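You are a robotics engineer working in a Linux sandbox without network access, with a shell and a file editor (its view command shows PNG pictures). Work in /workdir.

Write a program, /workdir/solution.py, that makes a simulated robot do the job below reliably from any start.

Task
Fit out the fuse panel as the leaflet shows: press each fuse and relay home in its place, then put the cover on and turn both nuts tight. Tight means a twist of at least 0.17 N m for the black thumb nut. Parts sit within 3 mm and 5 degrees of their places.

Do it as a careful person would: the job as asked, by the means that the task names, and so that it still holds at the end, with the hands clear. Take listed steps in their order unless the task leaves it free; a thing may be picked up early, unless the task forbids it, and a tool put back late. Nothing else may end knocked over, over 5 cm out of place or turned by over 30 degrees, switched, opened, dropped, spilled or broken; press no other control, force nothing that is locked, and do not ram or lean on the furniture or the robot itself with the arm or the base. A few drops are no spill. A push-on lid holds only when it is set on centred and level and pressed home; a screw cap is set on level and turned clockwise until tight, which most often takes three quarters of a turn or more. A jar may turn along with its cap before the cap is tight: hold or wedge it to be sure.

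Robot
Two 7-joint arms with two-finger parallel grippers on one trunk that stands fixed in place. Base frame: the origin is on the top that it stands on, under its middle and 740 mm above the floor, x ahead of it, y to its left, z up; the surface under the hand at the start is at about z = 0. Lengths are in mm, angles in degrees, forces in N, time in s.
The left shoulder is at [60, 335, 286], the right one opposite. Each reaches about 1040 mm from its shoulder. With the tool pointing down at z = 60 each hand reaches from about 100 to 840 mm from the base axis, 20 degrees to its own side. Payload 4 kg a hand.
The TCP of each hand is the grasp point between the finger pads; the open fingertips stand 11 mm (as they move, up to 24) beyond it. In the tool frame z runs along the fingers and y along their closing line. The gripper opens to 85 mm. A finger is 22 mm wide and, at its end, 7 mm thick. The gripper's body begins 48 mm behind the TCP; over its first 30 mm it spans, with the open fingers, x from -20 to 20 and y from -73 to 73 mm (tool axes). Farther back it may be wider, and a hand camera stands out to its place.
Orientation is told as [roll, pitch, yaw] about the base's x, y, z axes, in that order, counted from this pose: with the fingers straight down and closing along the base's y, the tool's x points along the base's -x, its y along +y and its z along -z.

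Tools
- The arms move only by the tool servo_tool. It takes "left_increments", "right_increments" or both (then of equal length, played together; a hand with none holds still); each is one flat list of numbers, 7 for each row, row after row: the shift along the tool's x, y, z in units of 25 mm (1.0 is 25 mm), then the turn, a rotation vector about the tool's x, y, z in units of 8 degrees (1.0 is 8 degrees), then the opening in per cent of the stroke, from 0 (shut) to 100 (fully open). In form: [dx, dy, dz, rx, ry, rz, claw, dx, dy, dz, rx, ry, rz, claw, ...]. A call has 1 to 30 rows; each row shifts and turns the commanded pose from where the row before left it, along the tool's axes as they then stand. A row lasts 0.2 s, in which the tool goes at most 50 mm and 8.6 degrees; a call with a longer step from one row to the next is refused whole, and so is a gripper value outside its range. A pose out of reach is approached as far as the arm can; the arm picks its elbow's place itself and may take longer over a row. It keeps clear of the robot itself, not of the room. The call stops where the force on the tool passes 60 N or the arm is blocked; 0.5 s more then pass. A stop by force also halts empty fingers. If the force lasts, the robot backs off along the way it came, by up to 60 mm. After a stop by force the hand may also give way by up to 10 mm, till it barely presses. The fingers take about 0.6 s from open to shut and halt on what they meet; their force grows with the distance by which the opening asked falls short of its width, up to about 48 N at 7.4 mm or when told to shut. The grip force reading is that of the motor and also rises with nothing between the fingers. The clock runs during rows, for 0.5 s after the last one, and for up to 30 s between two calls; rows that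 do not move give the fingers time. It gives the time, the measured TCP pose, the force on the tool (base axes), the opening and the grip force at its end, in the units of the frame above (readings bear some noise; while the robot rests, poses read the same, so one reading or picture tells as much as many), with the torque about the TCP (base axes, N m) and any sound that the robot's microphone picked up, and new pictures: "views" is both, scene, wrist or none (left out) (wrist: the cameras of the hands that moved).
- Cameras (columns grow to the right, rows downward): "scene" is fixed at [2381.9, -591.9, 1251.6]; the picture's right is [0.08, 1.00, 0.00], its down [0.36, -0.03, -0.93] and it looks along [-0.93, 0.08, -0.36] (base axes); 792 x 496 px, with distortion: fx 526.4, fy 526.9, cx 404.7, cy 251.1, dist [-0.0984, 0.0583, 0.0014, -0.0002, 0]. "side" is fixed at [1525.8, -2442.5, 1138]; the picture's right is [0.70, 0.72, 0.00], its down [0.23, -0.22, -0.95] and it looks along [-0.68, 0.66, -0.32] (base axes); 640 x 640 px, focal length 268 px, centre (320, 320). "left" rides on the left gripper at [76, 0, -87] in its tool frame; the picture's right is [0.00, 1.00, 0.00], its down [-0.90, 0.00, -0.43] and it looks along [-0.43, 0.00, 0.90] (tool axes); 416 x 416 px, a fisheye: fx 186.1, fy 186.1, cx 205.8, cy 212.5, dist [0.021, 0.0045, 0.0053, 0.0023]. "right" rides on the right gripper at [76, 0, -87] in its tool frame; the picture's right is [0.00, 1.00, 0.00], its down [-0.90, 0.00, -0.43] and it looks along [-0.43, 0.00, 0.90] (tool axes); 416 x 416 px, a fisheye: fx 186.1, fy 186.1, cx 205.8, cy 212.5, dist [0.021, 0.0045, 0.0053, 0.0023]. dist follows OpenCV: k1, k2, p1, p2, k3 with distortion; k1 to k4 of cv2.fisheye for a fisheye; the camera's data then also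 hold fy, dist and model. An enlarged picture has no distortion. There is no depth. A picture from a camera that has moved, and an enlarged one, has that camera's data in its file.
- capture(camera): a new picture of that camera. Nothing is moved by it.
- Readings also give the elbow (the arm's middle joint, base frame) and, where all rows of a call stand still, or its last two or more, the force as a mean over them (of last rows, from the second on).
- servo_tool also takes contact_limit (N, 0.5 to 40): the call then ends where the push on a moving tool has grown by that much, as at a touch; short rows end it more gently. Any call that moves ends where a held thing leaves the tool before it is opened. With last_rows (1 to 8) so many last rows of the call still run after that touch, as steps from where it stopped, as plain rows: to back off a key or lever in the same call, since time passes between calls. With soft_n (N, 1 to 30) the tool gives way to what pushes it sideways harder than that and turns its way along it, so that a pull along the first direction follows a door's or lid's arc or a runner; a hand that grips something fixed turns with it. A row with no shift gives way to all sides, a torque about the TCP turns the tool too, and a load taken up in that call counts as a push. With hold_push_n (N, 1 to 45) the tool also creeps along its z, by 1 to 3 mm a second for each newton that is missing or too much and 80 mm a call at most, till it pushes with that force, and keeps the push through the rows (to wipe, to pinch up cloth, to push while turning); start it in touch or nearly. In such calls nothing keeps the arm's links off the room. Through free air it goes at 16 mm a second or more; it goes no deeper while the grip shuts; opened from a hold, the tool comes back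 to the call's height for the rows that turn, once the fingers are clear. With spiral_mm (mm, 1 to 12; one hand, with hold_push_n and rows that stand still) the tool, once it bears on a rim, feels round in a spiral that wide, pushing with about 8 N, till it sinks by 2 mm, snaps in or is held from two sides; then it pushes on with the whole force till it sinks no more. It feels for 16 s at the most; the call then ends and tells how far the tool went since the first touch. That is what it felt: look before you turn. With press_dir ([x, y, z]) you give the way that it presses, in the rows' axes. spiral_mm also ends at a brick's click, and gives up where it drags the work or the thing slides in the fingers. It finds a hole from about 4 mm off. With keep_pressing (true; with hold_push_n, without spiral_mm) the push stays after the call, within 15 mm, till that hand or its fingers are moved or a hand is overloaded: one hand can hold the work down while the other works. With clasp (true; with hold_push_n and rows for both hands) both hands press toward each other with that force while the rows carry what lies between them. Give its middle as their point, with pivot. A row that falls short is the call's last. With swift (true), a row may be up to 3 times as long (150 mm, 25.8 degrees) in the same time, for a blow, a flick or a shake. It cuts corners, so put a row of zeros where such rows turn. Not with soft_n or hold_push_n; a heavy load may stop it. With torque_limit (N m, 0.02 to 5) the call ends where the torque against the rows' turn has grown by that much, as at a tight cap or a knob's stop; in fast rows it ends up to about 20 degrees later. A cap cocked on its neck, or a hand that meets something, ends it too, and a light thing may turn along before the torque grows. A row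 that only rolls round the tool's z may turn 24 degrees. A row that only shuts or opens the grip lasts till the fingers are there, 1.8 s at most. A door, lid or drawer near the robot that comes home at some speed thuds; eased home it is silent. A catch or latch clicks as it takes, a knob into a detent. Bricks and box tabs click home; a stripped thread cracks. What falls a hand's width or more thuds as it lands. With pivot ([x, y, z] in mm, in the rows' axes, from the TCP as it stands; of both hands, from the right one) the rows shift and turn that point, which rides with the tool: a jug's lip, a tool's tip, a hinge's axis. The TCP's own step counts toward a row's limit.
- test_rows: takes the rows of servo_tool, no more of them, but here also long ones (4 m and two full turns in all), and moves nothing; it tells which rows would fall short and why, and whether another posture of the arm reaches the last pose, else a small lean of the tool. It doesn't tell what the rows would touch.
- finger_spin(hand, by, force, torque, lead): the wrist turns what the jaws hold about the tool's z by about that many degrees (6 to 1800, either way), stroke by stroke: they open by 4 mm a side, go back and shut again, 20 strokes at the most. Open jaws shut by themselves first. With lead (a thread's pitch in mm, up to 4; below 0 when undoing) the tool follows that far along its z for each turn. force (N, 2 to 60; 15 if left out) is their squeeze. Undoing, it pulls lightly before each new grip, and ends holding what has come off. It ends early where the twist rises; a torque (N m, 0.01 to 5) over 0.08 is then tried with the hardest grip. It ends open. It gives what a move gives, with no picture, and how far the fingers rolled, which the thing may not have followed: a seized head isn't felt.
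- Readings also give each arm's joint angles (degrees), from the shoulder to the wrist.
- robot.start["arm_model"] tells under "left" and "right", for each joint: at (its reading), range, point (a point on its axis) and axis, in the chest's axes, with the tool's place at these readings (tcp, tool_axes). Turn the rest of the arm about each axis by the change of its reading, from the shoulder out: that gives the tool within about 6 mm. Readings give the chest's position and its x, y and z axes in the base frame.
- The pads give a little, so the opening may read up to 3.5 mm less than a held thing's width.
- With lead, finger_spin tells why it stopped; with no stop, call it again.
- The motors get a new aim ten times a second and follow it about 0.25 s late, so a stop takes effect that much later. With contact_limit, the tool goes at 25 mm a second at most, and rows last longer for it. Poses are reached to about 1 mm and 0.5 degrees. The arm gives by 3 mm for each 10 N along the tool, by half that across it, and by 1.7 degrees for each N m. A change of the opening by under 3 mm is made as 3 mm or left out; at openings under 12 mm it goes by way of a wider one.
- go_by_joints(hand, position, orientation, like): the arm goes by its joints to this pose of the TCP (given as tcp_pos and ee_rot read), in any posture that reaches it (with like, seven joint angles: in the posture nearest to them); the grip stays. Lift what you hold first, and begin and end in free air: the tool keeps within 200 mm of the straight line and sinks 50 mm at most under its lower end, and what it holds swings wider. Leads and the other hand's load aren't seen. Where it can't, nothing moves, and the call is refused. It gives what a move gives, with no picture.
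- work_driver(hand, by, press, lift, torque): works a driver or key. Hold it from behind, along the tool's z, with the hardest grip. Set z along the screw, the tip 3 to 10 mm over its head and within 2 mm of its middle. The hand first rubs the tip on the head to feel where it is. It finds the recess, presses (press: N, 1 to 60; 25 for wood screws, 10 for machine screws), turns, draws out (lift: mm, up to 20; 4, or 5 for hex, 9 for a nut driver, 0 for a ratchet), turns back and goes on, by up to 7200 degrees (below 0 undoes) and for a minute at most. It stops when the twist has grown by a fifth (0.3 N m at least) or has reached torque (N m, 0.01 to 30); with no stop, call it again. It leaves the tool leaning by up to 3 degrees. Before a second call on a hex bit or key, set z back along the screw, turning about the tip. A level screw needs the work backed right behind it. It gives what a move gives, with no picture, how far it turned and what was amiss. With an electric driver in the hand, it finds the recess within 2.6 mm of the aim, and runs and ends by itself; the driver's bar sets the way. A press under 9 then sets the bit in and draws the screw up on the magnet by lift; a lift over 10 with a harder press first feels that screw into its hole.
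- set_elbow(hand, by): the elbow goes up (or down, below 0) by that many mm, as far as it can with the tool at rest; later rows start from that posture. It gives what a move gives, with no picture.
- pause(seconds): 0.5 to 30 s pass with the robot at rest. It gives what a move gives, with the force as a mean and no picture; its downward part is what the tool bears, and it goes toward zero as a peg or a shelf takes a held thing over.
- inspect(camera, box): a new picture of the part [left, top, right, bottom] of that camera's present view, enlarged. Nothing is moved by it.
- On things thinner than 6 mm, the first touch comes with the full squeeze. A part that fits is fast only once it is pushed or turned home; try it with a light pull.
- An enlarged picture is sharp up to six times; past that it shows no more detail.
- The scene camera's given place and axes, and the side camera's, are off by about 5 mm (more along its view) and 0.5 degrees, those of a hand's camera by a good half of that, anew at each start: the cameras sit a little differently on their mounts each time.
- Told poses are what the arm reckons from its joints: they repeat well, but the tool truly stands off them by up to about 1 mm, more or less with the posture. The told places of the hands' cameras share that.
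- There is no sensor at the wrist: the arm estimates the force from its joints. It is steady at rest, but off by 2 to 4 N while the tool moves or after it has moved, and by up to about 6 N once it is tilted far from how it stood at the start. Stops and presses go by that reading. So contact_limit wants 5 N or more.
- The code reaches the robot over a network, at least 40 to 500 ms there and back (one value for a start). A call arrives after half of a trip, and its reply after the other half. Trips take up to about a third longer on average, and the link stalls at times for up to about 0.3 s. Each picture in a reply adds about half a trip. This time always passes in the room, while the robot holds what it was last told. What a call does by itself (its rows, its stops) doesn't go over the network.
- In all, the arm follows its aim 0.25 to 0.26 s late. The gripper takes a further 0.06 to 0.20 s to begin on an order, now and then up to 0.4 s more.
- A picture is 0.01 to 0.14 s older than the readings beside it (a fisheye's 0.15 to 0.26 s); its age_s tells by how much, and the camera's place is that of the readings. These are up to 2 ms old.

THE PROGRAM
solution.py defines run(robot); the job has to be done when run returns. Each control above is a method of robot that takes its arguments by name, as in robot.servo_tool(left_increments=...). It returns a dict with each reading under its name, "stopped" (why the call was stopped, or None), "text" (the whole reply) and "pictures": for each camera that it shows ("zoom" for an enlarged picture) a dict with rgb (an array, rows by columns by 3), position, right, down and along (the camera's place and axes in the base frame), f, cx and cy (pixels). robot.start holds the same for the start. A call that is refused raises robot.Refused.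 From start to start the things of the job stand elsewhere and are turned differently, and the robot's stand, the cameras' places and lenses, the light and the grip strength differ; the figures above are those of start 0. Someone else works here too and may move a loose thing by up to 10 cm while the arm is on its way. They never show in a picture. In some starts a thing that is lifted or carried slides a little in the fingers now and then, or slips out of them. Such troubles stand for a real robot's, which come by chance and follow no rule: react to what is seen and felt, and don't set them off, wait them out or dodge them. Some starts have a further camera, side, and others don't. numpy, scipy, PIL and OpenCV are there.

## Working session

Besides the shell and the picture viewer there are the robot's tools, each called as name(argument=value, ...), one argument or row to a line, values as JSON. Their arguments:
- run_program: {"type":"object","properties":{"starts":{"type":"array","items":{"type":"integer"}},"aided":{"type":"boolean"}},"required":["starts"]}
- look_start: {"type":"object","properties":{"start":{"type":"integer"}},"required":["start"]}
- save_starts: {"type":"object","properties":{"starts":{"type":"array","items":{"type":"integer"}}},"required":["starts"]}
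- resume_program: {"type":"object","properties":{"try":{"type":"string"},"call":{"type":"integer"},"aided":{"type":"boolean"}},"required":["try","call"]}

Start 0 reads:
t: 0.0
left_tcp_pos: [423.4, 179.7, 345.8]
left_ee_rot: [0.0, 0.0, 0.1]
left_force: [0.0, 0.0, 0.0]
left_wrist_torque: [0.0, 0.0, 0.0]
left_grip_width: 85.3
left_finger_force: 0.1
left_joint angles: [-4.8, 14.2, -35.3, 85.7, 8.2, 82.7, 149.2]
left_elbow: [159.4, 345.1, 695.0]
right_tcp_pos: [489.0, -237.1, 289.7]
right_ee_rot: [0.0, -0.1, -0.1]
right_force: [0.0, 0.0, 0.0]
right_wrist_torque: [0.0, 0.0, 0.0]
right_grip_width: 85.3
right_finger_force: 0.0
right_joint angles: [-26.4, 31.3, -63.1, 85.4, 28.1, 80.4, 142.0]
right_elbow: [247.0, -433.1, 647.9]
chest position: [-0.0, 0.1, 285.8]
chest axes: [[1.0, 0.0, 0.0], [0.0, 1.0, 0.0], [0.0, 0.0, 1.0]]
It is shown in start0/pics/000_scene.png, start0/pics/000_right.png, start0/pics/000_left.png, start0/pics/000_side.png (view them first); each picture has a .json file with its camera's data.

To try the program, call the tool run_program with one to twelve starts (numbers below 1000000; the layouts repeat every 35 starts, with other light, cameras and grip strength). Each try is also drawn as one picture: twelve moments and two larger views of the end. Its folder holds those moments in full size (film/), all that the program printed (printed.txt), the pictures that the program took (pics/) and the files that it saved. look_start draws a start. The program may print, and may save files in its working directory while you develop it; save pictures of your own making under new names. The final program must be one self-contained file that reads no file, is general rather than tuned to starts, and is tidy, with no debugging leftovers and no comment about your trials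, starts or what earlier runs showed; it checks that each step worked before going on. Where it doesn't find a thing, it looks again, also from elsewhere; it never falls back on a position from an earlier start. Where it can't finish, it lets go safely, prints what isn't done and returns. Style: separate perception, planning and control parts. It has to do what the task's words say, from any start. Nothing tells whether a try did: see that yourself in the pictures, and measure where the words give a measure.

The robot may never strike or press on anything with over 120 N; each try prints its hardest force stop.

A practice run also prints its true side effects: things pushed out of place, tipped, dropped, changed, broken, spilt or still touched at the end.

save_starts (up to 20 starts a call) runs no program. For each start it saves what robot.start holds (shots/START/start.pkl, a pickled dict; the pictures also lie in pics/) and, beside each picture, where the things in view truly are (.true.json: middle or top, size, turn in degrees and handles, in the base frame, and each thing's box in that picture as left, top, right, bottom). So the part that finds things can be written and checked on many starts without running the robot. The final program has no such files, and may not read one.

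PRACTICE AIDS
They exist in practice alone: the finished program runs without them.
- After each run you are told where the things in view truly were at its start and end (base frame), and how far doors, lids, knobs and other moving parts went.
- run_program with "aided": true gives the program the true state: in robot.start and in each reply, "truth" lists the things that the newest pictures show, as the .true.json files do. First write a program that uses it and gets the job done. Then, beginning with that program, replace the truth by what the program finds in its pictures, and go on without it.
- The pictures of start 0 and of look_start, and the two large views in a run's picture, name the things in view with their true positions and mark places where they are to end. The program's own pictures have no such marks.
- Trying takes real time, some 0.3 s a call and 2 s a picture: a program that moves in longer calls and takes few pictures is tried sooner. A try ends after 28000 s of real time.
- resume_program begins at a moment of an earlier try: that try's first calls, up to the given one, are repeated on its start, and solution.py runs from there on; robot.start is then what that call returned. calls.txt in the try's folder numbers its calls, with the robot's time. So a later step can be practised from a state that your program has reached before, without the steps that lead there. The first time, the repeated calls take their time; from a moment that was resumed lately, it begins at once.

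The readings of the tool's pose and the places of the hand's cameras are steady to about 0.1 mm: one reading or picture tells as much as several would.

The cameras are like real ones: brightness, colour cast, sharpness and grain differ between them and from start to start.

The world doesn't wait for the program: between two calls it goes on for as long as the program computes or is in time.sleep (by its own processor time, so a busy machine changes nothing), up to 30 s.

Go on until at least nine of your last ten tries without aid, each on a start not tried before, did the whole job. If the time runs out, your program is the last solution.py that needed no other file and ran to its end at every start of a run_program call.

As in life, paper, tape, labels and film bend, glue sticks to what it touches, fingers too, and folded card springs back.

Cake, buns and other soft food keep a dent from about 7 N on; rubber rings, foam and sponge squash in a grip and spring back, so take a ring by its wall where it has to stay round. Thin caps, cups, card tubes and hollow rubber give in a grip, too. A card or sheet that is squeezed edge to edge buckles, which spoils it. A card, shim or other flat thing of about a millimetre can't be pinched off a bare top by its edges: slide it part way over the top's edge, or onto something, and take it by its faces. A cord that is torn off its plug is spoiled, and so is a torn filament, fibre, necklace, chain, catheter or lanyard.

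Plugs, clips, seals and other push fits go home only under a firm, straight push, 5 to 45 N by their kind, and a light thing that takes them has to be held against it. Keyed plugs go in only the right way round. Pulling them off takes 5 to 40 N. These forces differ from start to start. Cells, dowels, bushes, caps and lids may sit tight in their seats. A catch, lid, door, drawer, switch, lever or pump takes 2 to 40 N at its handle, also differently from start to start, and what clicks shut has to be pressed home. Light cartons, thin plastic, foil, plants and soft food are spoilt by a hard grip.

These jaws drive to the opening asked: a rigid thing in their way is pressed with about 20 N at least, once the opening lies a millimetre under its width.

```bash
cd /workdir && ls -laR . | head -50 && for f in start0/pics/*.json; do echo $f; cat $f; echo; done; nproc; free -g; python3 -c "import cv2, scipy, numpy; print(cv2.__version__, scipy.__version__, numpy.__version__)"
```

```text
.:
total 16
drwxr-xr-x  4 agent agent 4096 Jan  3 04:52 .
drwxr-xr-x 22 root  root  4096 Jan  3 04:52 ..
drwxr-xr-x  2 agent agent 4096 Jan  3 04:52 pics
drwxr-xr-x  3 agent agent 4096 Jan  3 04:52 start0

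./pics:
total 8
drwxr-xr-x 2 agent agent 4096 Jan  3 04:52 .
drwxr-xr-x 4 agent agent 4096 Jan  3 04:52 ..

./start0:
total 12
drwxr-xr-x 3 agent agent 4096 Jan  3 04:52 .
drwxr-xr-x 4 agent agent 4096 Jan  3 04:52 ..
drwxr-xr-x 2 agent agent 4096 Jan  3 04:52 pics

./start0/pics:
total 1832
drwxr-xr-x 2 agent agent   4096 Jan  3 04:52 .
drwxr-xr-x 3 agent agent   4096 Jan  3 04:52 ..
-rw-r--r-- 1 agent agent    267 Jan  1  1970 000_left.json
-rw-r--r-- 1 agent agent 287263 Jan  1  1970 000_left.png
-rw-r--r-- 1 agent agent    269 Jan  1  1970 000_right.json
-rw-r--r-- 1 agent agent 249167 Jan  1  1970 000_right.png
-rw-r--r-- 1 agent agent    274 Jan  1  1970 000_scene.json
-rw-r--r-- 1 agent agent 629159 Jan  1  1970 000_scene.png
-rw-r--r-- 1 agent agent    197 Jan  1  1970 000_side.json
-rw-r--r-- 1 agent agent 675888 Jan  1  1970 000_side.png
start0/pics/000_left.json
{"position": [347.4, 179.4, 432.9], "right": [-0.0019, 1.0, -0.0007], "down": [0.9032, 0.0019, 0.4292], "along": [0.4292, 0.0001, -0.9032], "f": 186.1, "cx": 205.8, "cy": 212.5, "fy": 186.1, "dist": [0.021, 0.0045, 0.0053, 0.0023], "model": "fisheye", "age_s": 0.225}
start0/pics/000_right.json
{"position": [412.2, -237.9, 376.8], "right": [0.0005, 1.0, -0.0003], "down": [0.9021, -0.0003, 0.4314], "along": [0.4314, -0.0005, -0.9021], "f": 186.1, "cx": 205.8, "cy": 212.5, "fy": 186.1, "dist": [0.021, 0.0045, 0.0053, 0.0023], "model": "fisheye", "age_s": 0.175}
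start0/pics/000_scene.json
{"position": [2381.9, -591.9, 1251.6], "right": [0.083, 0.9965, 0.0], "down": [0.359, -0.0299, -0.9329], "along": [-0.9296, 0.0774, -0.3603], "f": 526.4, "cx": 404.7, "cy": 251.1, "fy": 526.9, "dist": [-0.0984, 0.0583, 0.0014, -0.0002, 0], "model": "radial", "age_s": 0.042}
start0/pics/000_side.json
{"position": [1525.8, -2442.5, 1138.0], "right": [0.6979, 0.7162, 0.0], "down": [0.2282, -0.2224, -0.9479], "along": [-0.6789, 0.6615, -0.3187], "f": 268.5, "cx": 320.0, "cy": 320.0, "age_s": 0.03}
2
               total        used        free      shared  buff/cache   available
Mem:               3           0           3           0           0           3
Swap:              0           0           0
4.12.0 1.16.1 2.3.5
```

View /workdir/start0/pics/000_scene.png

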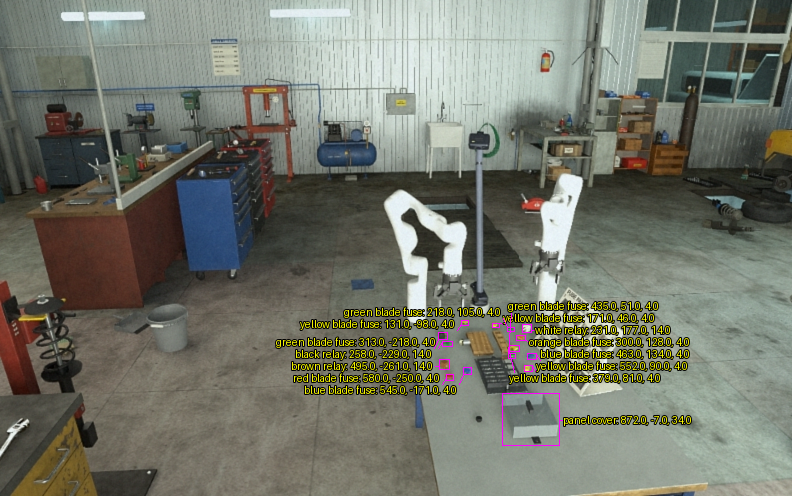

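View /workdir/start0/pics/000_right.png

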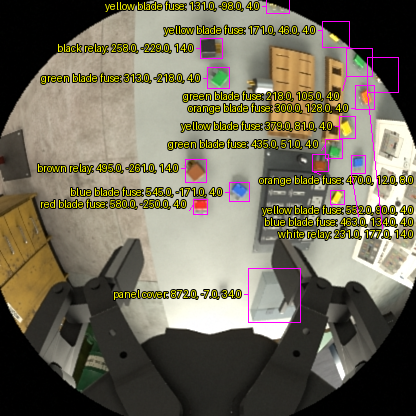

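View /workdir/start0/pics/000_left.png

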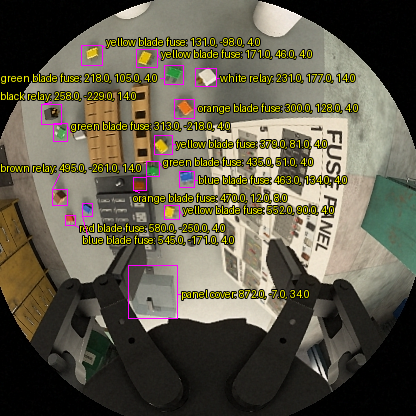

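View /workdir/start0/pics/000_side.png

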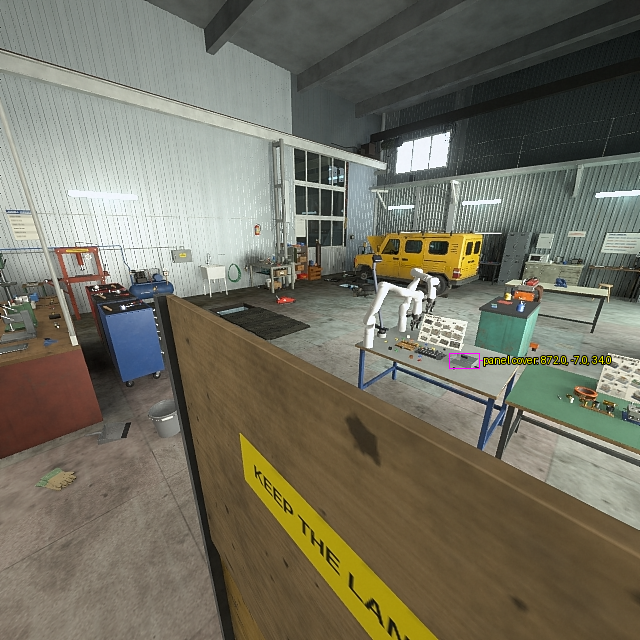

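save_starts(
  starts=[0,1,2,3,4,5,6,7,8,9,10,11,12,13,14,15,16,17,18,19],
)

```text
shots/0: start.pkl, pics/000_scene.true.json, pics/000_right.true.json, pics/000_left.true.json, pics/000_side.true.json
shots/1: start.pkl, pics/000_scene.true.json, pics/000_right.true.json, pics/000_left.true.json
shots/2: start.pkl, pics/000_scene.true.json, pics/000_right.true.json, pics/000_left.true.json, pics/000_side.true.json
shots/3: start.pkl, pics/000_scene.true.json, pics/000_right.true.json, pics/000_left.true.json, pics/000_side.true.json
shots/4: start.pkl, pics/000_scene.true.json, pics/000_right.true.json, pics/000_left.true.json
shots/5: start.pkl, pics/000_scene.true.json, pics/000_right.true.json, pics/000_left.true.json, pics/000_side.true.json
shots/6: start.pkl, pics/000_scene.true.json, pics/000_right.true.json, pics/000_left.true.json, pics/000_side.true.json
shots/7: start.pkl, pics/000_scene.true.json, pics/000_right.true.json, pics/000_left.true.json
shots/8: start.pkl, pics/000_scene.true.json, pics/000_right.true.json, pics/000_left.true.json, pics/000_side.true.json
shots/9: start.pkl, pics/000_scene.true.json, pics/000_right.true.json, pics/000_left.true.json, pics/000_side.true.json
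shots/10: start.pkl, pics/000_scene.true.json, pics/000_right.true.json, pics/000_left.true.json
shots/11: start.pkl, pics/000_scene.true.json, pics/000_right.true.json, pics/000_left.true.json
shots/12: start.pkl, pics/000_scene.true.json, pics/000_right.true.json, pics/000_left.true.json
shots/13: start.pkl, pics/000_scene.true.json, pics/000_right.true.json, pics/000_left.true.json
shots/14: start.pkl, pics/000_scene.true.json, pics/000_right.true.json, pics/000_left.true.json
shots/15: start.pkl, pics/000_scene.true.json, pics/000_right.true.json, pics/000_left.true.json
shots/16: start.pkl, pics/000_scene.true.json, pics/000_right.true.json, pics/000_left.true.json, pics/000_side.true.json
shots/17: start.pkl, pics/000_scene.true.json, pics/000_right.true.json, pics/000_left.true.json, pics/000_side.true.json
shots/18: start.pkl, pics/000_scene.true.json, pics/000_right.true.json, pics/000_left.true.json, pics/000_side.true.json
shots/19: start.pkl, pics/000_scene.true.json, pics/000_right.true.json, pics/000_left.true.json
```

save_starts(
  starts=[20,21,22,23,24,25,26,27,28,29,30,31,32,33,34,35,36,37,38,39],
)

```text
shots/20: start.pkl, pics/000_scene.true.json, pics/000_right.true.json, pics/000_left.true.json
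shots/21: start.pkl, pics/000_scene.true.json, pics/000_right.true.json, pics/000_left.true.json, pics/000_side.true.json
shots/22: start.pkl, pics/000_scene.true.json, pics/000_right.true.json, pics/000_left.true.json
shots/23: start.pkl, pics/000_scene.true.json, pics/000_right.true.json, pics/000_left.true.json, pics/000_side.true.json
shots/24: start.pkl, pics/000_scene.true.json, pics/000_right.true.json, pics/000_left.true.json
shots/25: start.pkl, pics/000_scene.true.json, pics/000_right.true.json, pics/000_left.true.json, pics/000_side.true.json
shots/26: start.pkl, pics/000_scene.true.json, pics/000_right.true.json, pics/000_left.true.json, pics/000_side.true.json
shots/27: start.pkl, pics/000_scene.true.json, pics/000_right.true.json, pics/000_left.true.json
shots/28: start.pkl, pics/000_scene.true.json, pics/000_right.true.json, pics/000_left.true.json, pics/000_side.true.json
shots/29: start.pkl, pics/000_scene.true.json, pics/000_right.true.json, pics/000_left.true.json
shots/30: start.pkl, pics/000_scene.true.json, pics/000_right.true.json, pics/000_left.true.json
shots/31: start.pkl, pics/000_scene.true.json, pics/000_right.true.json, pics/000_left.true.json
shots/32: start.pkl, pics/000_scene.true.json, pics/000_right.true.json, pics/000_left.true.json, pics/000_side.true.json
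shots/33: start.pkl, pics/000_scene.true.json, pics/000_right.true.json, pics/000_left.true.json, pics/000_side.true.json
shots/34: start.pkl, pics/000_scene.true.json, pics/000_right.true.json, pics/000_left.true.json, pics/000_side.true.json
shots/35: start.pkl, pics/000_scene.true.json, pics/000_right.true.json, pics/000_left.true.json, pics/000_side.true.json
shots/36: start.pkl, pics/000_scene.true.json, pics/000_right.true.json, pics/000_left.true.json
shots/37: start.pkl, pics/000_scene.true.json, pics/000_right.true.json, pics/000_left.true.json, pics/000_side.true.json
shots/38: start.pkl, pics/000_scene.true.json, pics/000_right.true.json, pics/000_left.true.json, pics/000_side.true.json
shots/39: start.pkl, pics/000_scene.true.json, pics/000_right.true.json, pics/000_left.true.json
```

```bash
cd /workdir && ls -R shots/0; cat shots/0/pics/000_left.true.json; echo; cat shots/0/pics/000_scene.true.json; python3 -c "
import pickle
d=pickle.load(open('shots/0/start.pkl','rb'))
for k,v in d.items():
    if k=='pictures':
        for c,p in v.items(): print(c,{a:(b if a!='rgb' else b.shape) for a,b in p.items()})
    else: print(k,':',v)
"
```

```text
shots/0:
pics
start.pkl

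shots/0/pics:
000_left.json
000_left.png
000_left.true.json
000_right.json
000_right.png
000_right.true.json
000_scene.json
000_scene.png
000_scene.true.json
000_side.json
000_side.png
000_side.true.json
{"time_s": 0.0, "things": [{"name": "panel cover", "centre": [872.0, -7.0, 34.0], "size": [252.0, 156.0, 68.0], "yaw": -2.0, "tilt": 0, "foot_top_z": [0.0, 68.0], "box": [128, 265, 177, 318]}, {"name": "yellow blade fuse", "centre": [171.0, 46.0, 4.0], "size": [9.0, 29.0, 34.0], "yaw": 63.0, "tilt": 90, "foot_top_z": [0.0, 9.0], "box": [136, 49, 157, 67]}, {"name": "yellow blade fuse", "centre": [131.0, -98.0, 4.0], "size": [9.0, 29.0, 34.0], "yaw": 5.0, "tilt": 90, "foot_top_z": [0.0, 9.0], "box": [81, 45, 102, 65]}, {"name": "yellow blade fuse", "centre": [379.0, 81.0, 4.0], "size": [9.0, 29.0, 34.0], "yaw": -53.0, "tilt": 90, "foot_top_z": [0.0, 9.0], "box": [154, 135, 172, 154]}, {"name": "yellow blade fuse", "centre": [552.0, 90.0, 4.0], "size": [9.0, 29.0, 34.0], "yaw": -111.0, "tilt": 90, "foot_top_z": [0.0, 9.0], "box": [164, 205, 179, 219]}, {"name": "green blade fuse", "centre": [313.0, -218.0, 4.0], "size": [9.0, 29.0, 34.0], "yaw": -127.0, "tilt": 90, "foot_top_z": [0.0, 9.0], "box": [53, 123, 67, 141]}, {"name": "green blade fuse", "centre": [435.0, 51.0, 4.0], "size": [9.0, 29.0, 34.0], "yaw": -5.0, "tilt": 90, "foot_top_z": [0.0, 9.0], "box": [146, 161, 159, 176]}, {"name": "green blade fuse", "centre": [218.0, 105.0, 4.0], "size": [9.0, 29.0, 34.0], "yaw": -25.0, "tilt": 90, "foot_top_z": [0.0, 9.0], "box": [164, 65, 183, 84]}, {"name": "orange blade fuse", "centre": [470.0, 12.0, 8.0], "size": [9.0, 29.0, 34.0], "yaw": -180.0, "tilt": 90, "foot_top_z": [4.0, 13.0], "box": [133, 177, 146, 190]}, {"name": "orange blade fuse", "centre": [300.0, 128.0, 4.0],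 "size": [9.0, 29.0, 34.0], "yaw": -53.0, "tilt": 90, "foot_top_z": [0.0, 9.0], "box": [174, 99, 194, 118]}, {"name": "red blade fuse", "centre": [580.0, -250.0, 4.0], "size": [9.0, 29.0, 34.0], "yaw": 2.0, "tilt": 90, "foot_top_z": [0.0, 9.0], "box": [65, 215, 75, 225]}, {"name": "blue blade fuse", "centre": [545.0, -171.0, 4.0], "size": [9.0, 29.0, 34.0], "yaw": -37.0, "tilt": 90, "foot_top_z": [0.0, 9.0], "box": [82, 203, 92, 216]}, {"name": "blue blade fuse", "centre": [463.0, 134.0, 4.0], "size": [9.0, 29.0, 34.0], "yaw": 12.0, "tilt": 90, "foot_top_z": [0.0, 9.0], "box": [179, 171, 194, 187]}, {"name": "brown relay", "centre": [495.0, -261.0, 14.0], "size": [28.0, 28.0, 37.0], "yaw": -140.0, "tilt": 90, "foot_top_z": [0.0, 28.0], "box": [52, 189, 67, 205]}, {"name": "white relay", "centre": [231.0, 177.0, 14.0], "size": [28.0, 28.0, 37.0], "yaw": -53.0, "tilt": 90, "foot_top_z": [0.0, 28.0], "box": [195, 68, 216, 86]}, {"name": "black relay", "centre": [258.0, -229.0, 14.0], "size": [28.0, 28.0, 37.0], "yaw": 95.0, "tilt": 90, "foot_top_z": [0.0, 28.0], "box": [41, 104, 61, 124]}]}
{"time_s": 0.0, "things": [{"name": "panel cover", "centre": [872.0, -7.0, 34.0], "size": [252.0, 156.0, 68.0], "yaw": -2.0, "tilt": 0, "foot_top_z": [0.0, 68.0], "box": [502, 393, 559, 445]}, {"name": "yellow blade fuse", "centre": [171.0, 46.0, 4.0], "size": [9.0, 29.0, 34.0], "yaw": 63.0, "tilt": 90, "foot_top_z": [0.0, 9.0], "box": [492, 323, 499, 327]}, {"name": "yellow blade fuse", "centre": [131.0, -98.0, 4.0], "size": [9.0, 29.0, 34.0], "yaw": 5.0, "tilt": 90, "foot_top_z": [0.0, 9.0], "box": [461, 320, 468, 325]}, {"name": "yellow blade fuse", "centre": [379.0, 81.0, 4.0], "size": [9.0, 29.0, 34.0], "yaw": -53.0, "tilt": 90, "foot_top_z": [0.0, 9.0], "box": [509, 345, 519, 351]},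 {"name": "yellow blade fuse", "centre": [552.0, 90.0, 4.0], "size": [9.0, 29.0, 34.0], "yaw": -111.0, "tilt": 90, "foot_top_z": [0.0, 9.0], "box": [524, 365, 532, 371]}, {"name": "green blade fuse", "centre": [313.0, -218.0, 4.0], "size": [9.0, 29.0, 34.0], "yaw": -127.0, "tilt": 90, "foot_top_z": [0.0, 9.0], "box": [442, 341, 452, 346]}, {"name": "green blade fuse", "centre": [435.0, 51.0, 4.0], "size": [9.0, 29.0, 34.0], "yaw": -5.0, "tilt": 90, "foot_top_z": [0.0, 9.0], "box": [508, 353, 515, 358]}, {"name": "green blade fuse", "centre": [218.0, 105.0, 4.0], "size": [9.0, 29.0, 34.0], "yaw": -25.0, "tilt": 90, "foot_top_z": [0.0, 9.0], "box": [507, 327, 514, 331]}, {"name": "orange blade fuse", "centre": [470.0, 12.0, 8.0], "size": [9.0, 29.0, 34.0], "yaw": -180.0, "tilt": 90, "foot_top_z": [4.0, 13.0]}, {"name": "orange blade fuse", "centre": [300.0, 128.0, 4.0], "size": [9.0, 29.0, 34.0], "yaw": -53.0, "tilt": 90, "foot_top_z": [0.0, 9.0], "box": [516, 335, 525, 340]}, {"name": "red blade fuse", "centre": [580.0, -250.0, 4.0], "size": [9.0, 29.0, 34.0], "yaw": 2.0, "tilt": 90, "foot_top_z": [0.0, 9.0], "box": [446, 374, 453, 380]}, {"name": "blue blade fuse", "centre": [545.0, -171.0, 4.0], "size": [9.0, 29.0, 34.0], "yaw": -37.0, "tilt": 90, "foot_top_z": [0.0, 9.0], "box": [463, 367, 471, 374]}, {"name": "blue blade fuse", "centre": [463.0, 134.0, 4.0], "size": [9.0, 29.0, 34.0], "yaw": 12.0, "tilt": 90, "foot_top_z": [0.0, 9.0], "box": [527, 353, 536, 359]}, {"name": "brown relay", "centre": [495.0, -261.0, 14.0], "size": [28.0, 28.0, 37.0], "yaw": -140.0, "tilt": 90, "foot_top_z": [0.0, 28.0], "box": [439, 359, 449, 369]}, {"name": "white relay", "centre": [231.0, 177.0, 14.0], "size": [28.0, 28.0, 37.0], "yaw": -53.0, "tilt": 90, "foot_top_z": [0.0, 28.0], "box":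 [522, 324, 531, 332]}, {"name": "black relay", "centre": [258.0, -229.0, 14.0], "size": [28.0, 28.0, 37.0], "yaw": 95.0, "tilt": 90, "foot_top_z": [0.0, 28.0], "box": [438, 332, 447, 339]}]}stopped : None
text : t: 0.0
left_tcp_pos: [423.4, 179.7, 345.8]
left_ee_rot: [0.0, 0.0, 0.1]
left_force: [0.0, 0.0, 0.0]
left_wrist_torque: [0.0, 0.0, 0.0]
left_grip_width: 85.3
left_finger_force: 0.1
left_joint angles: [-4.8, 14.2, -35.3, 85.7, 8.2, 82.7, 149.2]
left_elbow: [159.4, 345.1, 695.0]
right_tcp_pos: [489.0, -237.1, 289.7]
right_ee_rot: [0.0, -0.1, -0.1]
right_force: [0.0, 0.0, 0.0]
right_wrist_torque: [0.0, 0.0, 0.0]
right_grip_width: 85.3
right_finger_force: 0.0
right_joint angles: [-26.4, 31.3, -63.1, 85.4, 28.1, 80.4, 142.0]
right_elbow: [247.0, -433.1, 647.9]
chest position: [-0.0, 0.1, 285.8]
chest axes: [[1.0, 0.0, 0.0], [0.0, 1.0, 0.0], [0.0, 0.0, 1.0]]
t : 0.0
left_tcp_pos : [423.4, 179.7, 345.8]
left_ee_rot : [0.0, 0.0, 0.1]
left_force : [0.0, 0.0, 0.0]
left_wrist_torque : [0.0, 0.0, 0.0]
left_grip_width : 85.3
left_finger_force : 0.1
left_joint angles : [-4.8, 14.2, -35.3, 85.7, 8.2, 82.7, 149.2]
left_elbow : [159.4, 345.1, 695.0]
right_tcp_pos : [489.0, -237.1, 289.7]
right_ee_rot : [0.0, -0.1, -0.1]
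right_force : [0.0, 0.0, 0.0]
right_wrist_torque : [0.0, 0.0, 0.0]
right_grip_width : 85.3
right_finger_force : 0.0
right_joint angles : [-26.4, 31.3, -63.1, 85.4, 28.1, 80.4, 142.0]
right_elbow : [247.0, -433.1, 647.9]
chest position : [-0.0, 0.1, 285.8]
chest axes : [[1.0, 0.0, 0.0], [0.0, 1.0, 0.0], [0.0, 0.0, 1.0]]
scene {'position': array([2381.9, -591.9, 1251.6]), 'right': array([0.083 , 0.9965, 0.    ]), 'down': array([ 0.359 , -0.0299, -0.9329]), 'along': array([-0.9296,  0.0774, -0.3603]), 'f': 526.4, 'cx': 404.7, 'cy': 251.1, 'fy': 526.9, 'dist': array([-0.0984,  0.0583,  0.0014, -0.0002,  0.    ]), 'model': 'radial', 'age_s': 0.042, 'rgb': (496, 792, 3)}
right {'position': array([ 412.2, -237.9,  376.8]), 'right': array([ 5.e-04,  1.e+00, -3.e-04]), 'down': array([ 9.021e-01, -3.000e-04,  4.314e-01]), 'along': array([ 4.314e-01, -5.000e-04, -9.021e-01]), 'f': 186.1, 'cx': 205.8, 'cy': 212.5, 'fy': 186.1, 'dist': array([0.021 , 0.0045, 0.0053, 0.0023]), 'model': 'fisheye', 'age_s': 0.175, 'rgb': (416, 416, 3)}
left {'position': array([347.4, 179.4, 432.9]), 'right': array([-1.9e-03,  1.0e+00, -7.0e-04]), 'down': array([0.9032, 0.0019, 0.4292]), 'along': array([ 4.292e-01,  1.000e-04, -9.032e-01]), 'f': 186.1, 'cx': 205.8, 'cy': 212.5, 'fy': 186.1, 'dist': array([0.021 , 0.0045, 0.0053, 0.0023]), 'model': 'fisheye', 'age_s': 0.225, 'rgb': (416, 416, 3)}
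side {'position': array([ 1525.8, -2442.5,  1138. ]), 'right': array([0.6979, 0.7162, 0.    ]), 'down': array([ 0.2282, -0.2224, -0.9479]), 'along': array([-0.6789,  0.6615, -0.3187]), 'f': 268.5, 'cx': 320.0, 'cy': 320.0, 'age_s': 0.03, 'rgb': (640, 640, 3)}
arm_model : {'left': {'at': [-4.78, 14.23, -35.29, 85.71, 8.2, 82.71, 149.19], 'range': [[-175.0, 175.0], [-126.0, 126.0], [-175.0, 175.0], [2.0, 145.0], [-175.0, 175.0], [-117.0, 117.0], [-175.0, 175.0]], 'point': [[60.0, 330.0, -128.3], [59.6, 335.4, 0.0], [110.6, 346.0, 204.0], [159.0, 344.9, 408.8], [333.5, 233.7, 383.1], [423.8, 179.9, 369.6], [423.6, 179.8, 202.1]], 'axis': [[0.0, 0.0, -1.0], [-0.0834, 0.9965, 0.0], [0.2449, 0.0205, 0.9693], [0.4899, 0.8601, -0.142], [0.8526, -0.5067, -0.1276], [0.5109, 0.8597, -0.0005], [-0.0008, -0.0001, -1.0]], 'slides': [False, False, False, False, False, False, False], 'tcp': [423.4, 179.7, 60.1], 'tool_axes': [[-1.0, -0.0016, 0.0008], [-0.0016, 1.0, -0.0001], [-0.0008, -0.0001, -1.0]]}, 'right': {'at': [-26.41, 31.29, -63.13, 85.41, 28.07, 80.39, 141.95], 'range': [[-175.0, 175.0], [-126.0, 126.0], [-175.0, 175.0], [2.0, 145.0], [-175.0, 175.0], [-117.0, 117.0], [-175.0, 175.0]], 'point': [[60.0, -330.0, -128.3], [57.6, -334.8, 0.0], [152.6, -389.1, 179.8], [247.4, -433.0, 362.6], [406.4, -301.8, 331.0], [488.7, -237.4, 313.4], [488.8, -237.2, 146.0]], 'axis': [[0.0, 0.0, 1.0], [0.4447, 0.8957, 0.0], [-0.4652, 0.231, -0.8546], [-0.4817, 0.7439, 0.4633], [-0.7775, -0.6066, 0.1657], [-0.6153, 0.7883, -0.0009], [-0.0016, -0.0001, 1.0]], 'slides': [False, False, False, False, False, False, False], 'tcp': [489.1, -237.2, 3.9], 'tool_axes': [[-1.0, 0.0013, -0.0016], [0.0013, 1.0, 0.0001], [0.0016, 0.0001, -1.0]]}}
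```

```bash
cd /workdir && mkdir -p dev tmp && cat > dev/sheet.py <<'E'
import pickle,cv2,numpy as np,sys
def sheet(ims,nc):
    h=max(i.shape[0] for i in ims);w=max(i.shape[1] for i in ims)
    nr=(len(ims)+nc-1)//nc
    o=np.zeros((h*nr,w*nc,3),np.uint8)
    for k,i in enumerate(ims):
        o[k//nc*h:k//nc*h+i.shape[0],k%nc*w:k%nc*w+i.shape[1]]=i
    return o
if __name__=='__main__':
  for g in range(5):
    ims=[]
    for s in range(g*8,g*8+8):
        d=pickle.load(open(f'shots/{s}/start.pkl','rb'))
        for c in ('right','left'):
            im=d['pictures'][c]['rgb'][:,:,::-1].copy()
            cv2.putText(im,f'{s}{c[0]}',(5,20),0,0.7,(255,255,255),2)
            ims.append(im[:340])
    cv2.imwrite(f'tmp/sheet{g}.png',sheet(ims,4))
E
python3 dev/sheet.py; python3 - <<'E'
import json,pickle,glob,collections
for s in range(40):
    T={}
    for f in glob.glob(f'/workdir/shots/{s}/pics/*.true.json'):
        for t in json.load(open(f))['things']:
            T[(t['name'],tuple(t.get('centre',t.get('top',[]))))]=t
    d=pickle.load(open(f'/workdir/shots/{s}/start.pkl','rb'))
    c=collections.Counter(k[0].replace(' blade fuse','') for k in T)
    print(s,dict(sorted(c.items())),[ (t['centre'],t['yaw'],t['size']) for t in T.values() if 'cover' in t['name']],d['chest position'], d['pictures']['left']['f'],d['pictures']['left']['rgb'].shape,d['pictures']['left'].get('model'))
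E
```

```text
0 {'black relay': 1, 'blue': 2, 'brown relay': 1, 'green': 3, 'orange': 2, 'panel cover': 1, 'red': 1, 'white relay': 1, 'yellow': 4} [([872.0, -7.0, 34.0], -2.0, [252.0, 156.0, 68.0])] [-0.0, 0.1, 285.8] 186.1 (416, 416, 3) fisheye
1 {'black relay': 1, 'blue': 2, 'brown relay': 1, 'green': 3, 'orange': 2, 'panel cover': 1, 'red': 1, 'white relay': 1, 'yellow': 4} [([941.0, -44.0, 34.0], 155.0, [252.0, 156.0, 68.0])] [-0.1, -0.1, 285.7] 186.1 (416, 416, 3) fisheye
2 {'black relay': 1, 'blue': 2, 'brown relay': 1, 'green': 3, 'orange': 2, 'panel cover': 1, 'red': 1, 'white relay': 1, 'yellow': 4} [([881.0, -75.0, 34.0], -175.0, [252.0, 156.0, 68.0])] [-0.0, -0.1, 285.7] 186.1 (416, 416, 3) fisheye
3 {'black relay': 1, 'blue': 1, 'brown relay': 1, 'flasher relay': 1, 'green': 3, 'orange': 2, 'panel cover': 1, 'red': 1, 'white relay': 1, 'yellow': 4} [([881.0, -10.0, 34.0], 138.0, [252.0, 156.0, 68.0])] [0.1, 0.1, 285.6] 186.1 (416, 416, 3) fisheye
4 {'black relay': 1, 'blue': 2, 'brown relay': 1, 'green': 3, 'orange': 2, 'panel cover': 1, 'red': 1, 'white relay': 1, 'yellow': 4} [([937.0, -24.0, 34.0], 14.0, [252.0, 156.0, 68.0])] [-0.1, -0.0, 285.9] 186.1 (416, 416, 3) fisheye
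5 {'black relay': 1, 'blue': 2, 'brown relay': 1, 'green': 3, 'orange': 2, 'panel cover': 1, 'red': 1, 'white relay': 1, 'yellow': 4} [([873.0, 52.0, 34.0], -73.0, [252.0, 156.0, 68.0])] [-0.2, 0.1, 285.9] 186.1 (416, 416, 3) fisheye
6 {'black relay': 1, 'blue': 2, 'brown relay': 1, 'green': 3, 'orange': 2, 'panel cover': 1, 'red': 1, 'white relay': 1, 'yellow': 4} [([916.0, 174.0, 34.0], 76.0, [252.0, 156.0, 68.0])] [0.0, -0.1, 285.7] 186.1 (416, 416, 3) fisheye
7 {'black relay': 1, 'blue': 2, 'brown relay': 1, 'green': 3, 'orange': 2, 'panel cover': 1, 'red': 1, 'white relay': 1, 'yellow': 4} [([816.0, -237.0, 34.0], 22.0, [252.0, 156.0, 68.0])] [0.1, 0.1, 285.6] 186.1 (416, 416, 3) fisheye
8 {'black relay': 1, 'blue': 2, 'brown relay': 1, 'green': 3, 'orange': 2, 'panel cover': 1, 'red': 1, 'white relay': 1, 'yellow': 4} [([922.0, 13.0, 34.0], -173.0, [252.0, 156.0, 68.0])] [0.2, 0.1, 285.7] 186.1 (416, 416, 3) fisheye
9 {'black relay': 1, 'blue': 2, 'brown relay': 1, 'green': 3, 'orange': 2, 'panel cover': 1, 'red': 1, 'white relay': 1, 'yellow': 4} [([862.0, 69.0, 34.0], 150.0, [252.0, 156.0, 68.0])] [0.0, -0.0, 285.8] 186.1 (416, 416, 3) fisheye
10 {'black relay': 1, 'blue': 2, 'brown relay': 1, 'green': 3, 'orange': 2, 'panel cover': 1, 'red': 1, 'white relay': 1, 'yellow': 4} [([860.0, -34.0, 34.0], 126.0, [252.0, 156.0, 68.0])] [-0.2, 0.2, 285.7] 186.1 (416, 416, 3) fisheye
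11 {'black relay': 1, 'blue': 2, 'brown relay': 1, 'green': 3, 'orange': 2, 'panel cover': 1, 'red': 1, 'white relay': 1, 'yellow': 4} [([922.0, 7.0, 34.0], 91.0, [252.0, 156.0, 68.0])] [-0.0, -0.1, 285.9] 186.1 (416, 416, 3) fisheye
12 {'black relay': 1, 'blue': 2, 'brown relay': 1, 'green': 3, 'orange': 2, 'panel cover': 1, 'red': 1, 'white relay': 1, 'yellow': 4} [([930.0, -132.0, 34.0], 83.0, [252.0, 156.0, 68.0])] [0.1, -0.0, 285.6] 186.1 (416, 416, 3) fisheye
13 {'black relay': 1, 'blue': 2, 'brown relay': 1, 'green': 3, 'orange': 2, 'panel cover': 1, 'red': 1, 'white relay': 1, 'yellow': 4} [([920.0, -34.0, 34.0], 11.0, [252.0, 156.0, 68.0])] [-0.2, 0.0, 285.9] 186.1 (416, 416, 3) fisheye
14 {'black relay': 1, 'blue': 2, 'brown relay': 1, 'green': 3, 'orange': 2, 'panel cover': 1, 'red': 1, 'white relay': 1, 'yellow': 4} [([823.0, 144.0, 34.0], 159.0, [252.0, 156.0, 68.0])] [0.0, -0.1, 285.7] 186.1 (416, 416, 3) fisheye
15 {'black relay': 1, 'blue': 2, 'brown relay': 1, 'green': 3, 'orange': 2, 'panel cover': 1, 'red': 1, 'white relay': 1, 'yellow': 4} [([900.0, -49.0, 34.0], 169.0, [252.0, 156.0, 68.0])] [-0.1, 0.2, 285.9] 186.1 (416, 416, 3) fisheye
16 {'black relay': 1, 'blue': 2, 'brown relay': 1, 'green': 3, 'orange': 2, 'panel cover': 1, 'red': 1, 'white relay': 1, 'yellow': 4} [([957.0, -55.0, 34.0], 136.0, [252.0, 156.0, 68.0])] [-0.1, -0.0, 285.9] 186.1 (416, 416, 3) fisheye
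17 {'black relay': 1, 'blue': 2, 'brown relay': 1, 'green': 3, 'orange': 2, 'panel cover': 1, 'red': 1, 'white relay': 1, 'yellow': 4} [([899.0, -96.0, 34.0], -141.0, [252.0, 156.0, 68.0])] [-0.0, -0.0, 285.7] 186.1 (416, 416, 3) fisheye
18 {'black relay': 1, 'blue': 2, 'brown relay': 1, 'green': 3, 'orange': 2, 'panel cover': 1, 'red': 1, 'white relay': 1, 'yellow': 4} [([947.0, 18.0, 34.0], -23.0, [252.0, 156.0, 68.0])] [0.1, -0.2, 285.9] 186.1 (416, 416, 3) fisheye
19 {'black relay': 1, 'blue': 2, 'brown relay': 1, 'green': 3, 'orange': 2, 'panel cover': 1, 'red': 1, 'white relay': 1, 'yellow': 4} [([816.0, -49.0, 34.0], -98.0, [252.0, 156.0, 68.0])] [-0.0, 0.1, 285.8] 186.1 (416, 416, 3) fisheye
20 {'black relay': 1, 'blue': 2, 'brown relay': 1, 'green': 3, 'orange': 2, 'panel cover': 1, 'red': 1, 'white relay': 1, 'yellow': 4} [([971.0, -31.0, 34.0], 57.0, [252.0, 156.0, 68.0])] [-0.0, -0.0, 286.0] 186.1 (416, 416, 3) fisheye
21 {'black relay': 1, 'blue': 2, 'brown relay': 1, 'green': 3, 'orange': 2, 'panel cover': 1, 'red': 1, 'white relay': 1, 'yellow': 4} [([921.0, 152.0, 34.0], -78.0, [252.0, 156.0, 68.0])] [0.1, 0.0, 285.8] 186.1 (416, 416, 3) fisheye
22 {'black relay': 1, 'blue': 2, 'brown relay': 1, 'green': 3, 'orange': 2, 'panel cover': 1, 'red': 1, 'white relay': 1, 'yellow': 4} [([924.0, 46.0, 34.0], -65.0, [252.0, 156.0, 68.0])] [-0.1, -0.1, 285.8] 186.1 (416, 416, 3) fisheye
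23 {'black relay': 1, 'blue': 2, 'brown relay': 1, 'green': 3, 'orange': 2, 'panel cover': 1, 'red': 1, 'white relay': 1, 'yellow': 4} [([891.0, 93.0, 34.0], -95.0, [252.0, 156.0, 68.0])] [-0.1, -0.1, 285.9] 186.1 (416, 416, 3) fisheye
24 {'black relay': 1, 'blue': 2, 'brown relay': 1, 'green': 3, 'orange': 2, 'panel cover': 1, 'red': 1, 'white relay': 1, 'yellow': 4} [([949.0, -6.0, 34.0], 29.0, [252.0, 156.0, 68.0])] [-0.1, -0.2, 285.9] 186.1 (416, 416, 3) fisheye
25 {'black relay': 1, 'blue': 2, 'brown relay': 1, 'green': 3, 'orange': 2, 'panel cover': 1, 'red': 1, 'white relay': 1, 'yellow': 4} [([872.0, -107.0, 34.0], -87.0, [252.0, 156.0, 68.0])] [0.1, -0.0, 285.8] 186.1 (416, 416, 3) fisheye
26 {'black relay': 1, 'blue': 2, 'brown relay': 1, 'green': 3, 'orange': 2, 'panel cover': 1, 'red': 1, 'white relay': 1, 'yellow': 4} [([927.0, 100.0, 34.0], 92.0, [252.0, 156.0, 68.0])] [0.1, 0.1, 285.9] 186.1 (416, 416, 3) fisheye
27 {'black relay': 1, 'blue': 2, 'brown relay': 1, 'green': 3, 'orange': 2, 'panel cover': 1, 'red': 1, 'white relay': 1, 'yellow': 4} [([918.0, 9.0, 34.0], -103.0, [252.0, 156.0, 68.0])] [0.1, -0.1, 286.0] 186.1 (416, 416, 3) fisheye
28 {'black relay': 1, 'blue': 2, 'brown relay': 1, 'green': 3, 'orange': 2, 'panel cover': 1, 'red': 1, 'white relay': 1, 'yellow': 4} [([929.0, -97.0, 34.0], -18.0, [252.0, 156.0, 68.0])] [-0.1, -0.0, 285.7] 186.1 (416, 416, 3) fisheye
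29 {'black relay': 1, 'blue': 2, 'brown relay': 1, 'green': 3, 'orange': 2, 'panel cover': 1, 'red': 1, 'white relay': 1, 'yellow': 4} [([920.0, 132.0, 34.0], 58.0, [252.0, 156.0, 68.0])] [-0.1, 0.1, 285.8] 186.1 (416, 416, 3) fisheye
30 {'black relay': 1, 'blue': 2, 'brown relay': 1, 'green': 3, 'orange': 2, 'panel cover': 1, 'red': 1, 'white relay': 1, 'yellow': 4} [([898.0, 100.0, 34.0], 78.0, [252.0, 156.0, 68.0])] [-0.1, -0.2, 285.9] 186.1 (416, 416, 3) fisheye
31 {'black relay': 1, 'blue': 2, 'brown relay': 1, 'green': 3, 'orange': 2, 'panel cover': 1, 'red': 1, 'white relay': 1, 'yellow': 4} [([899.0, 38.0, 34.0], -163.0, [252.0, 156.0, 68.0])] [0.2, -0.0, 286.0] 186.1 (416, 416, 3) fisheye
32 {'black relay': 1, 'blue': 2, 'brown relay': 1, 'green': 3, 'orange': 2, 'panel cover': 1, 'red': 1, 'white relay': 1, 'yellow': 4} [([912.0, 20.0, 34.0], 150.0, [252.0, 156.0, 68.0])] [0.1, 0.0, 285.8] 186.1 (416, 416, 3) fisheye
33 {'black relay': 1, 'blue': 2, 'brown relay': 1, 'green': 3, 'orange': 2, 'panel cover': 1, 'red': 1, 'white relay': 1, 'yellow': 4} [([942.0, 21.0, 34.0], 124.0, [252.0, 156.0, 68.0])] [0.2, 0.1, 285.8] 186.1 (416, 416, 3) fisheye
34 {'black relay': 1, 'blue': 2, 'brown relay': 1, 'green': 3, 'orange': 2, 'panel cover': 1, 'red': 1, 'white relay': 1, 'yellow': 4} [([961.0, 73.0, 34.0], -167.0, [252.0, 156.0, 68.0])] [-0.0, 0.0, 285.9] 186.1 (416, 416, 3) fisheye
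35 {'black relay': 1, 'blue': 2, 'brown relay': 1, 'green': 3, 'orange': 2, 'panel cover': 1, 'red': 1, 'white relay': 1, 'yellow': 4} [([872.0, -7.0, 34.0], -2.0, [252.0, 156.0, 68.0])] [-0.1, 0.0, 285.8] 186.1 (416, 416, 3) fisheye
36 {'black relay': 1, 'blue': 2, 'brown relay': 1, 'green': 3, 'orange': 2, 'panel cover': 1, 'red': 1, 'white relay': 1, 'yellow': 4} [([941.0, -44.0, 34.0], 155.0, [252.0, 156.0, 68.0])] [0.0, -0.0, 286.0] 186.1 (416, 416, 3) fisheye
37 {'black relay': 1, 'blue': 2, 'brown relay': 1, 'green': 3, 'orange': 2, 'panel cover': 1, 'red': 1, 'white relay': 1, 'yellow': 4} [([881.0, -75.0, 34.0], -175.0, [252.0, 156.0, 68.0])] [-0.1, -0.2, 285.9] 186.1 (416, 416, 3) fisheye
38 {'black relay': 1, 'blue': 2, 'brown relay': 1, 'green': 3, 'orange': 2, 'panel cover': 1, 'red': 1, 'white relay': 1, 'yellow': 4} [([881.0, -10.0, 34.0], 138.0, [252.0, 156.0, 68.0])] [-0.0, 0.1, 285.7] 186.1 (416, 416, 3) fisheye
39 {'black relay': 1, 'blue': 2, 'brown relay': 1, 'green': 3, 'orange': 2, 'panel cover': 1, 'red': 1, 'white relay': 1, 'yellow': 4} [([937.0, -24.0, 34.0], 14.0, [252.0, 156.0, 68.0])] [0.0, 0.2, 285.8] 186.1 (416, 416, 3) fisheye
```

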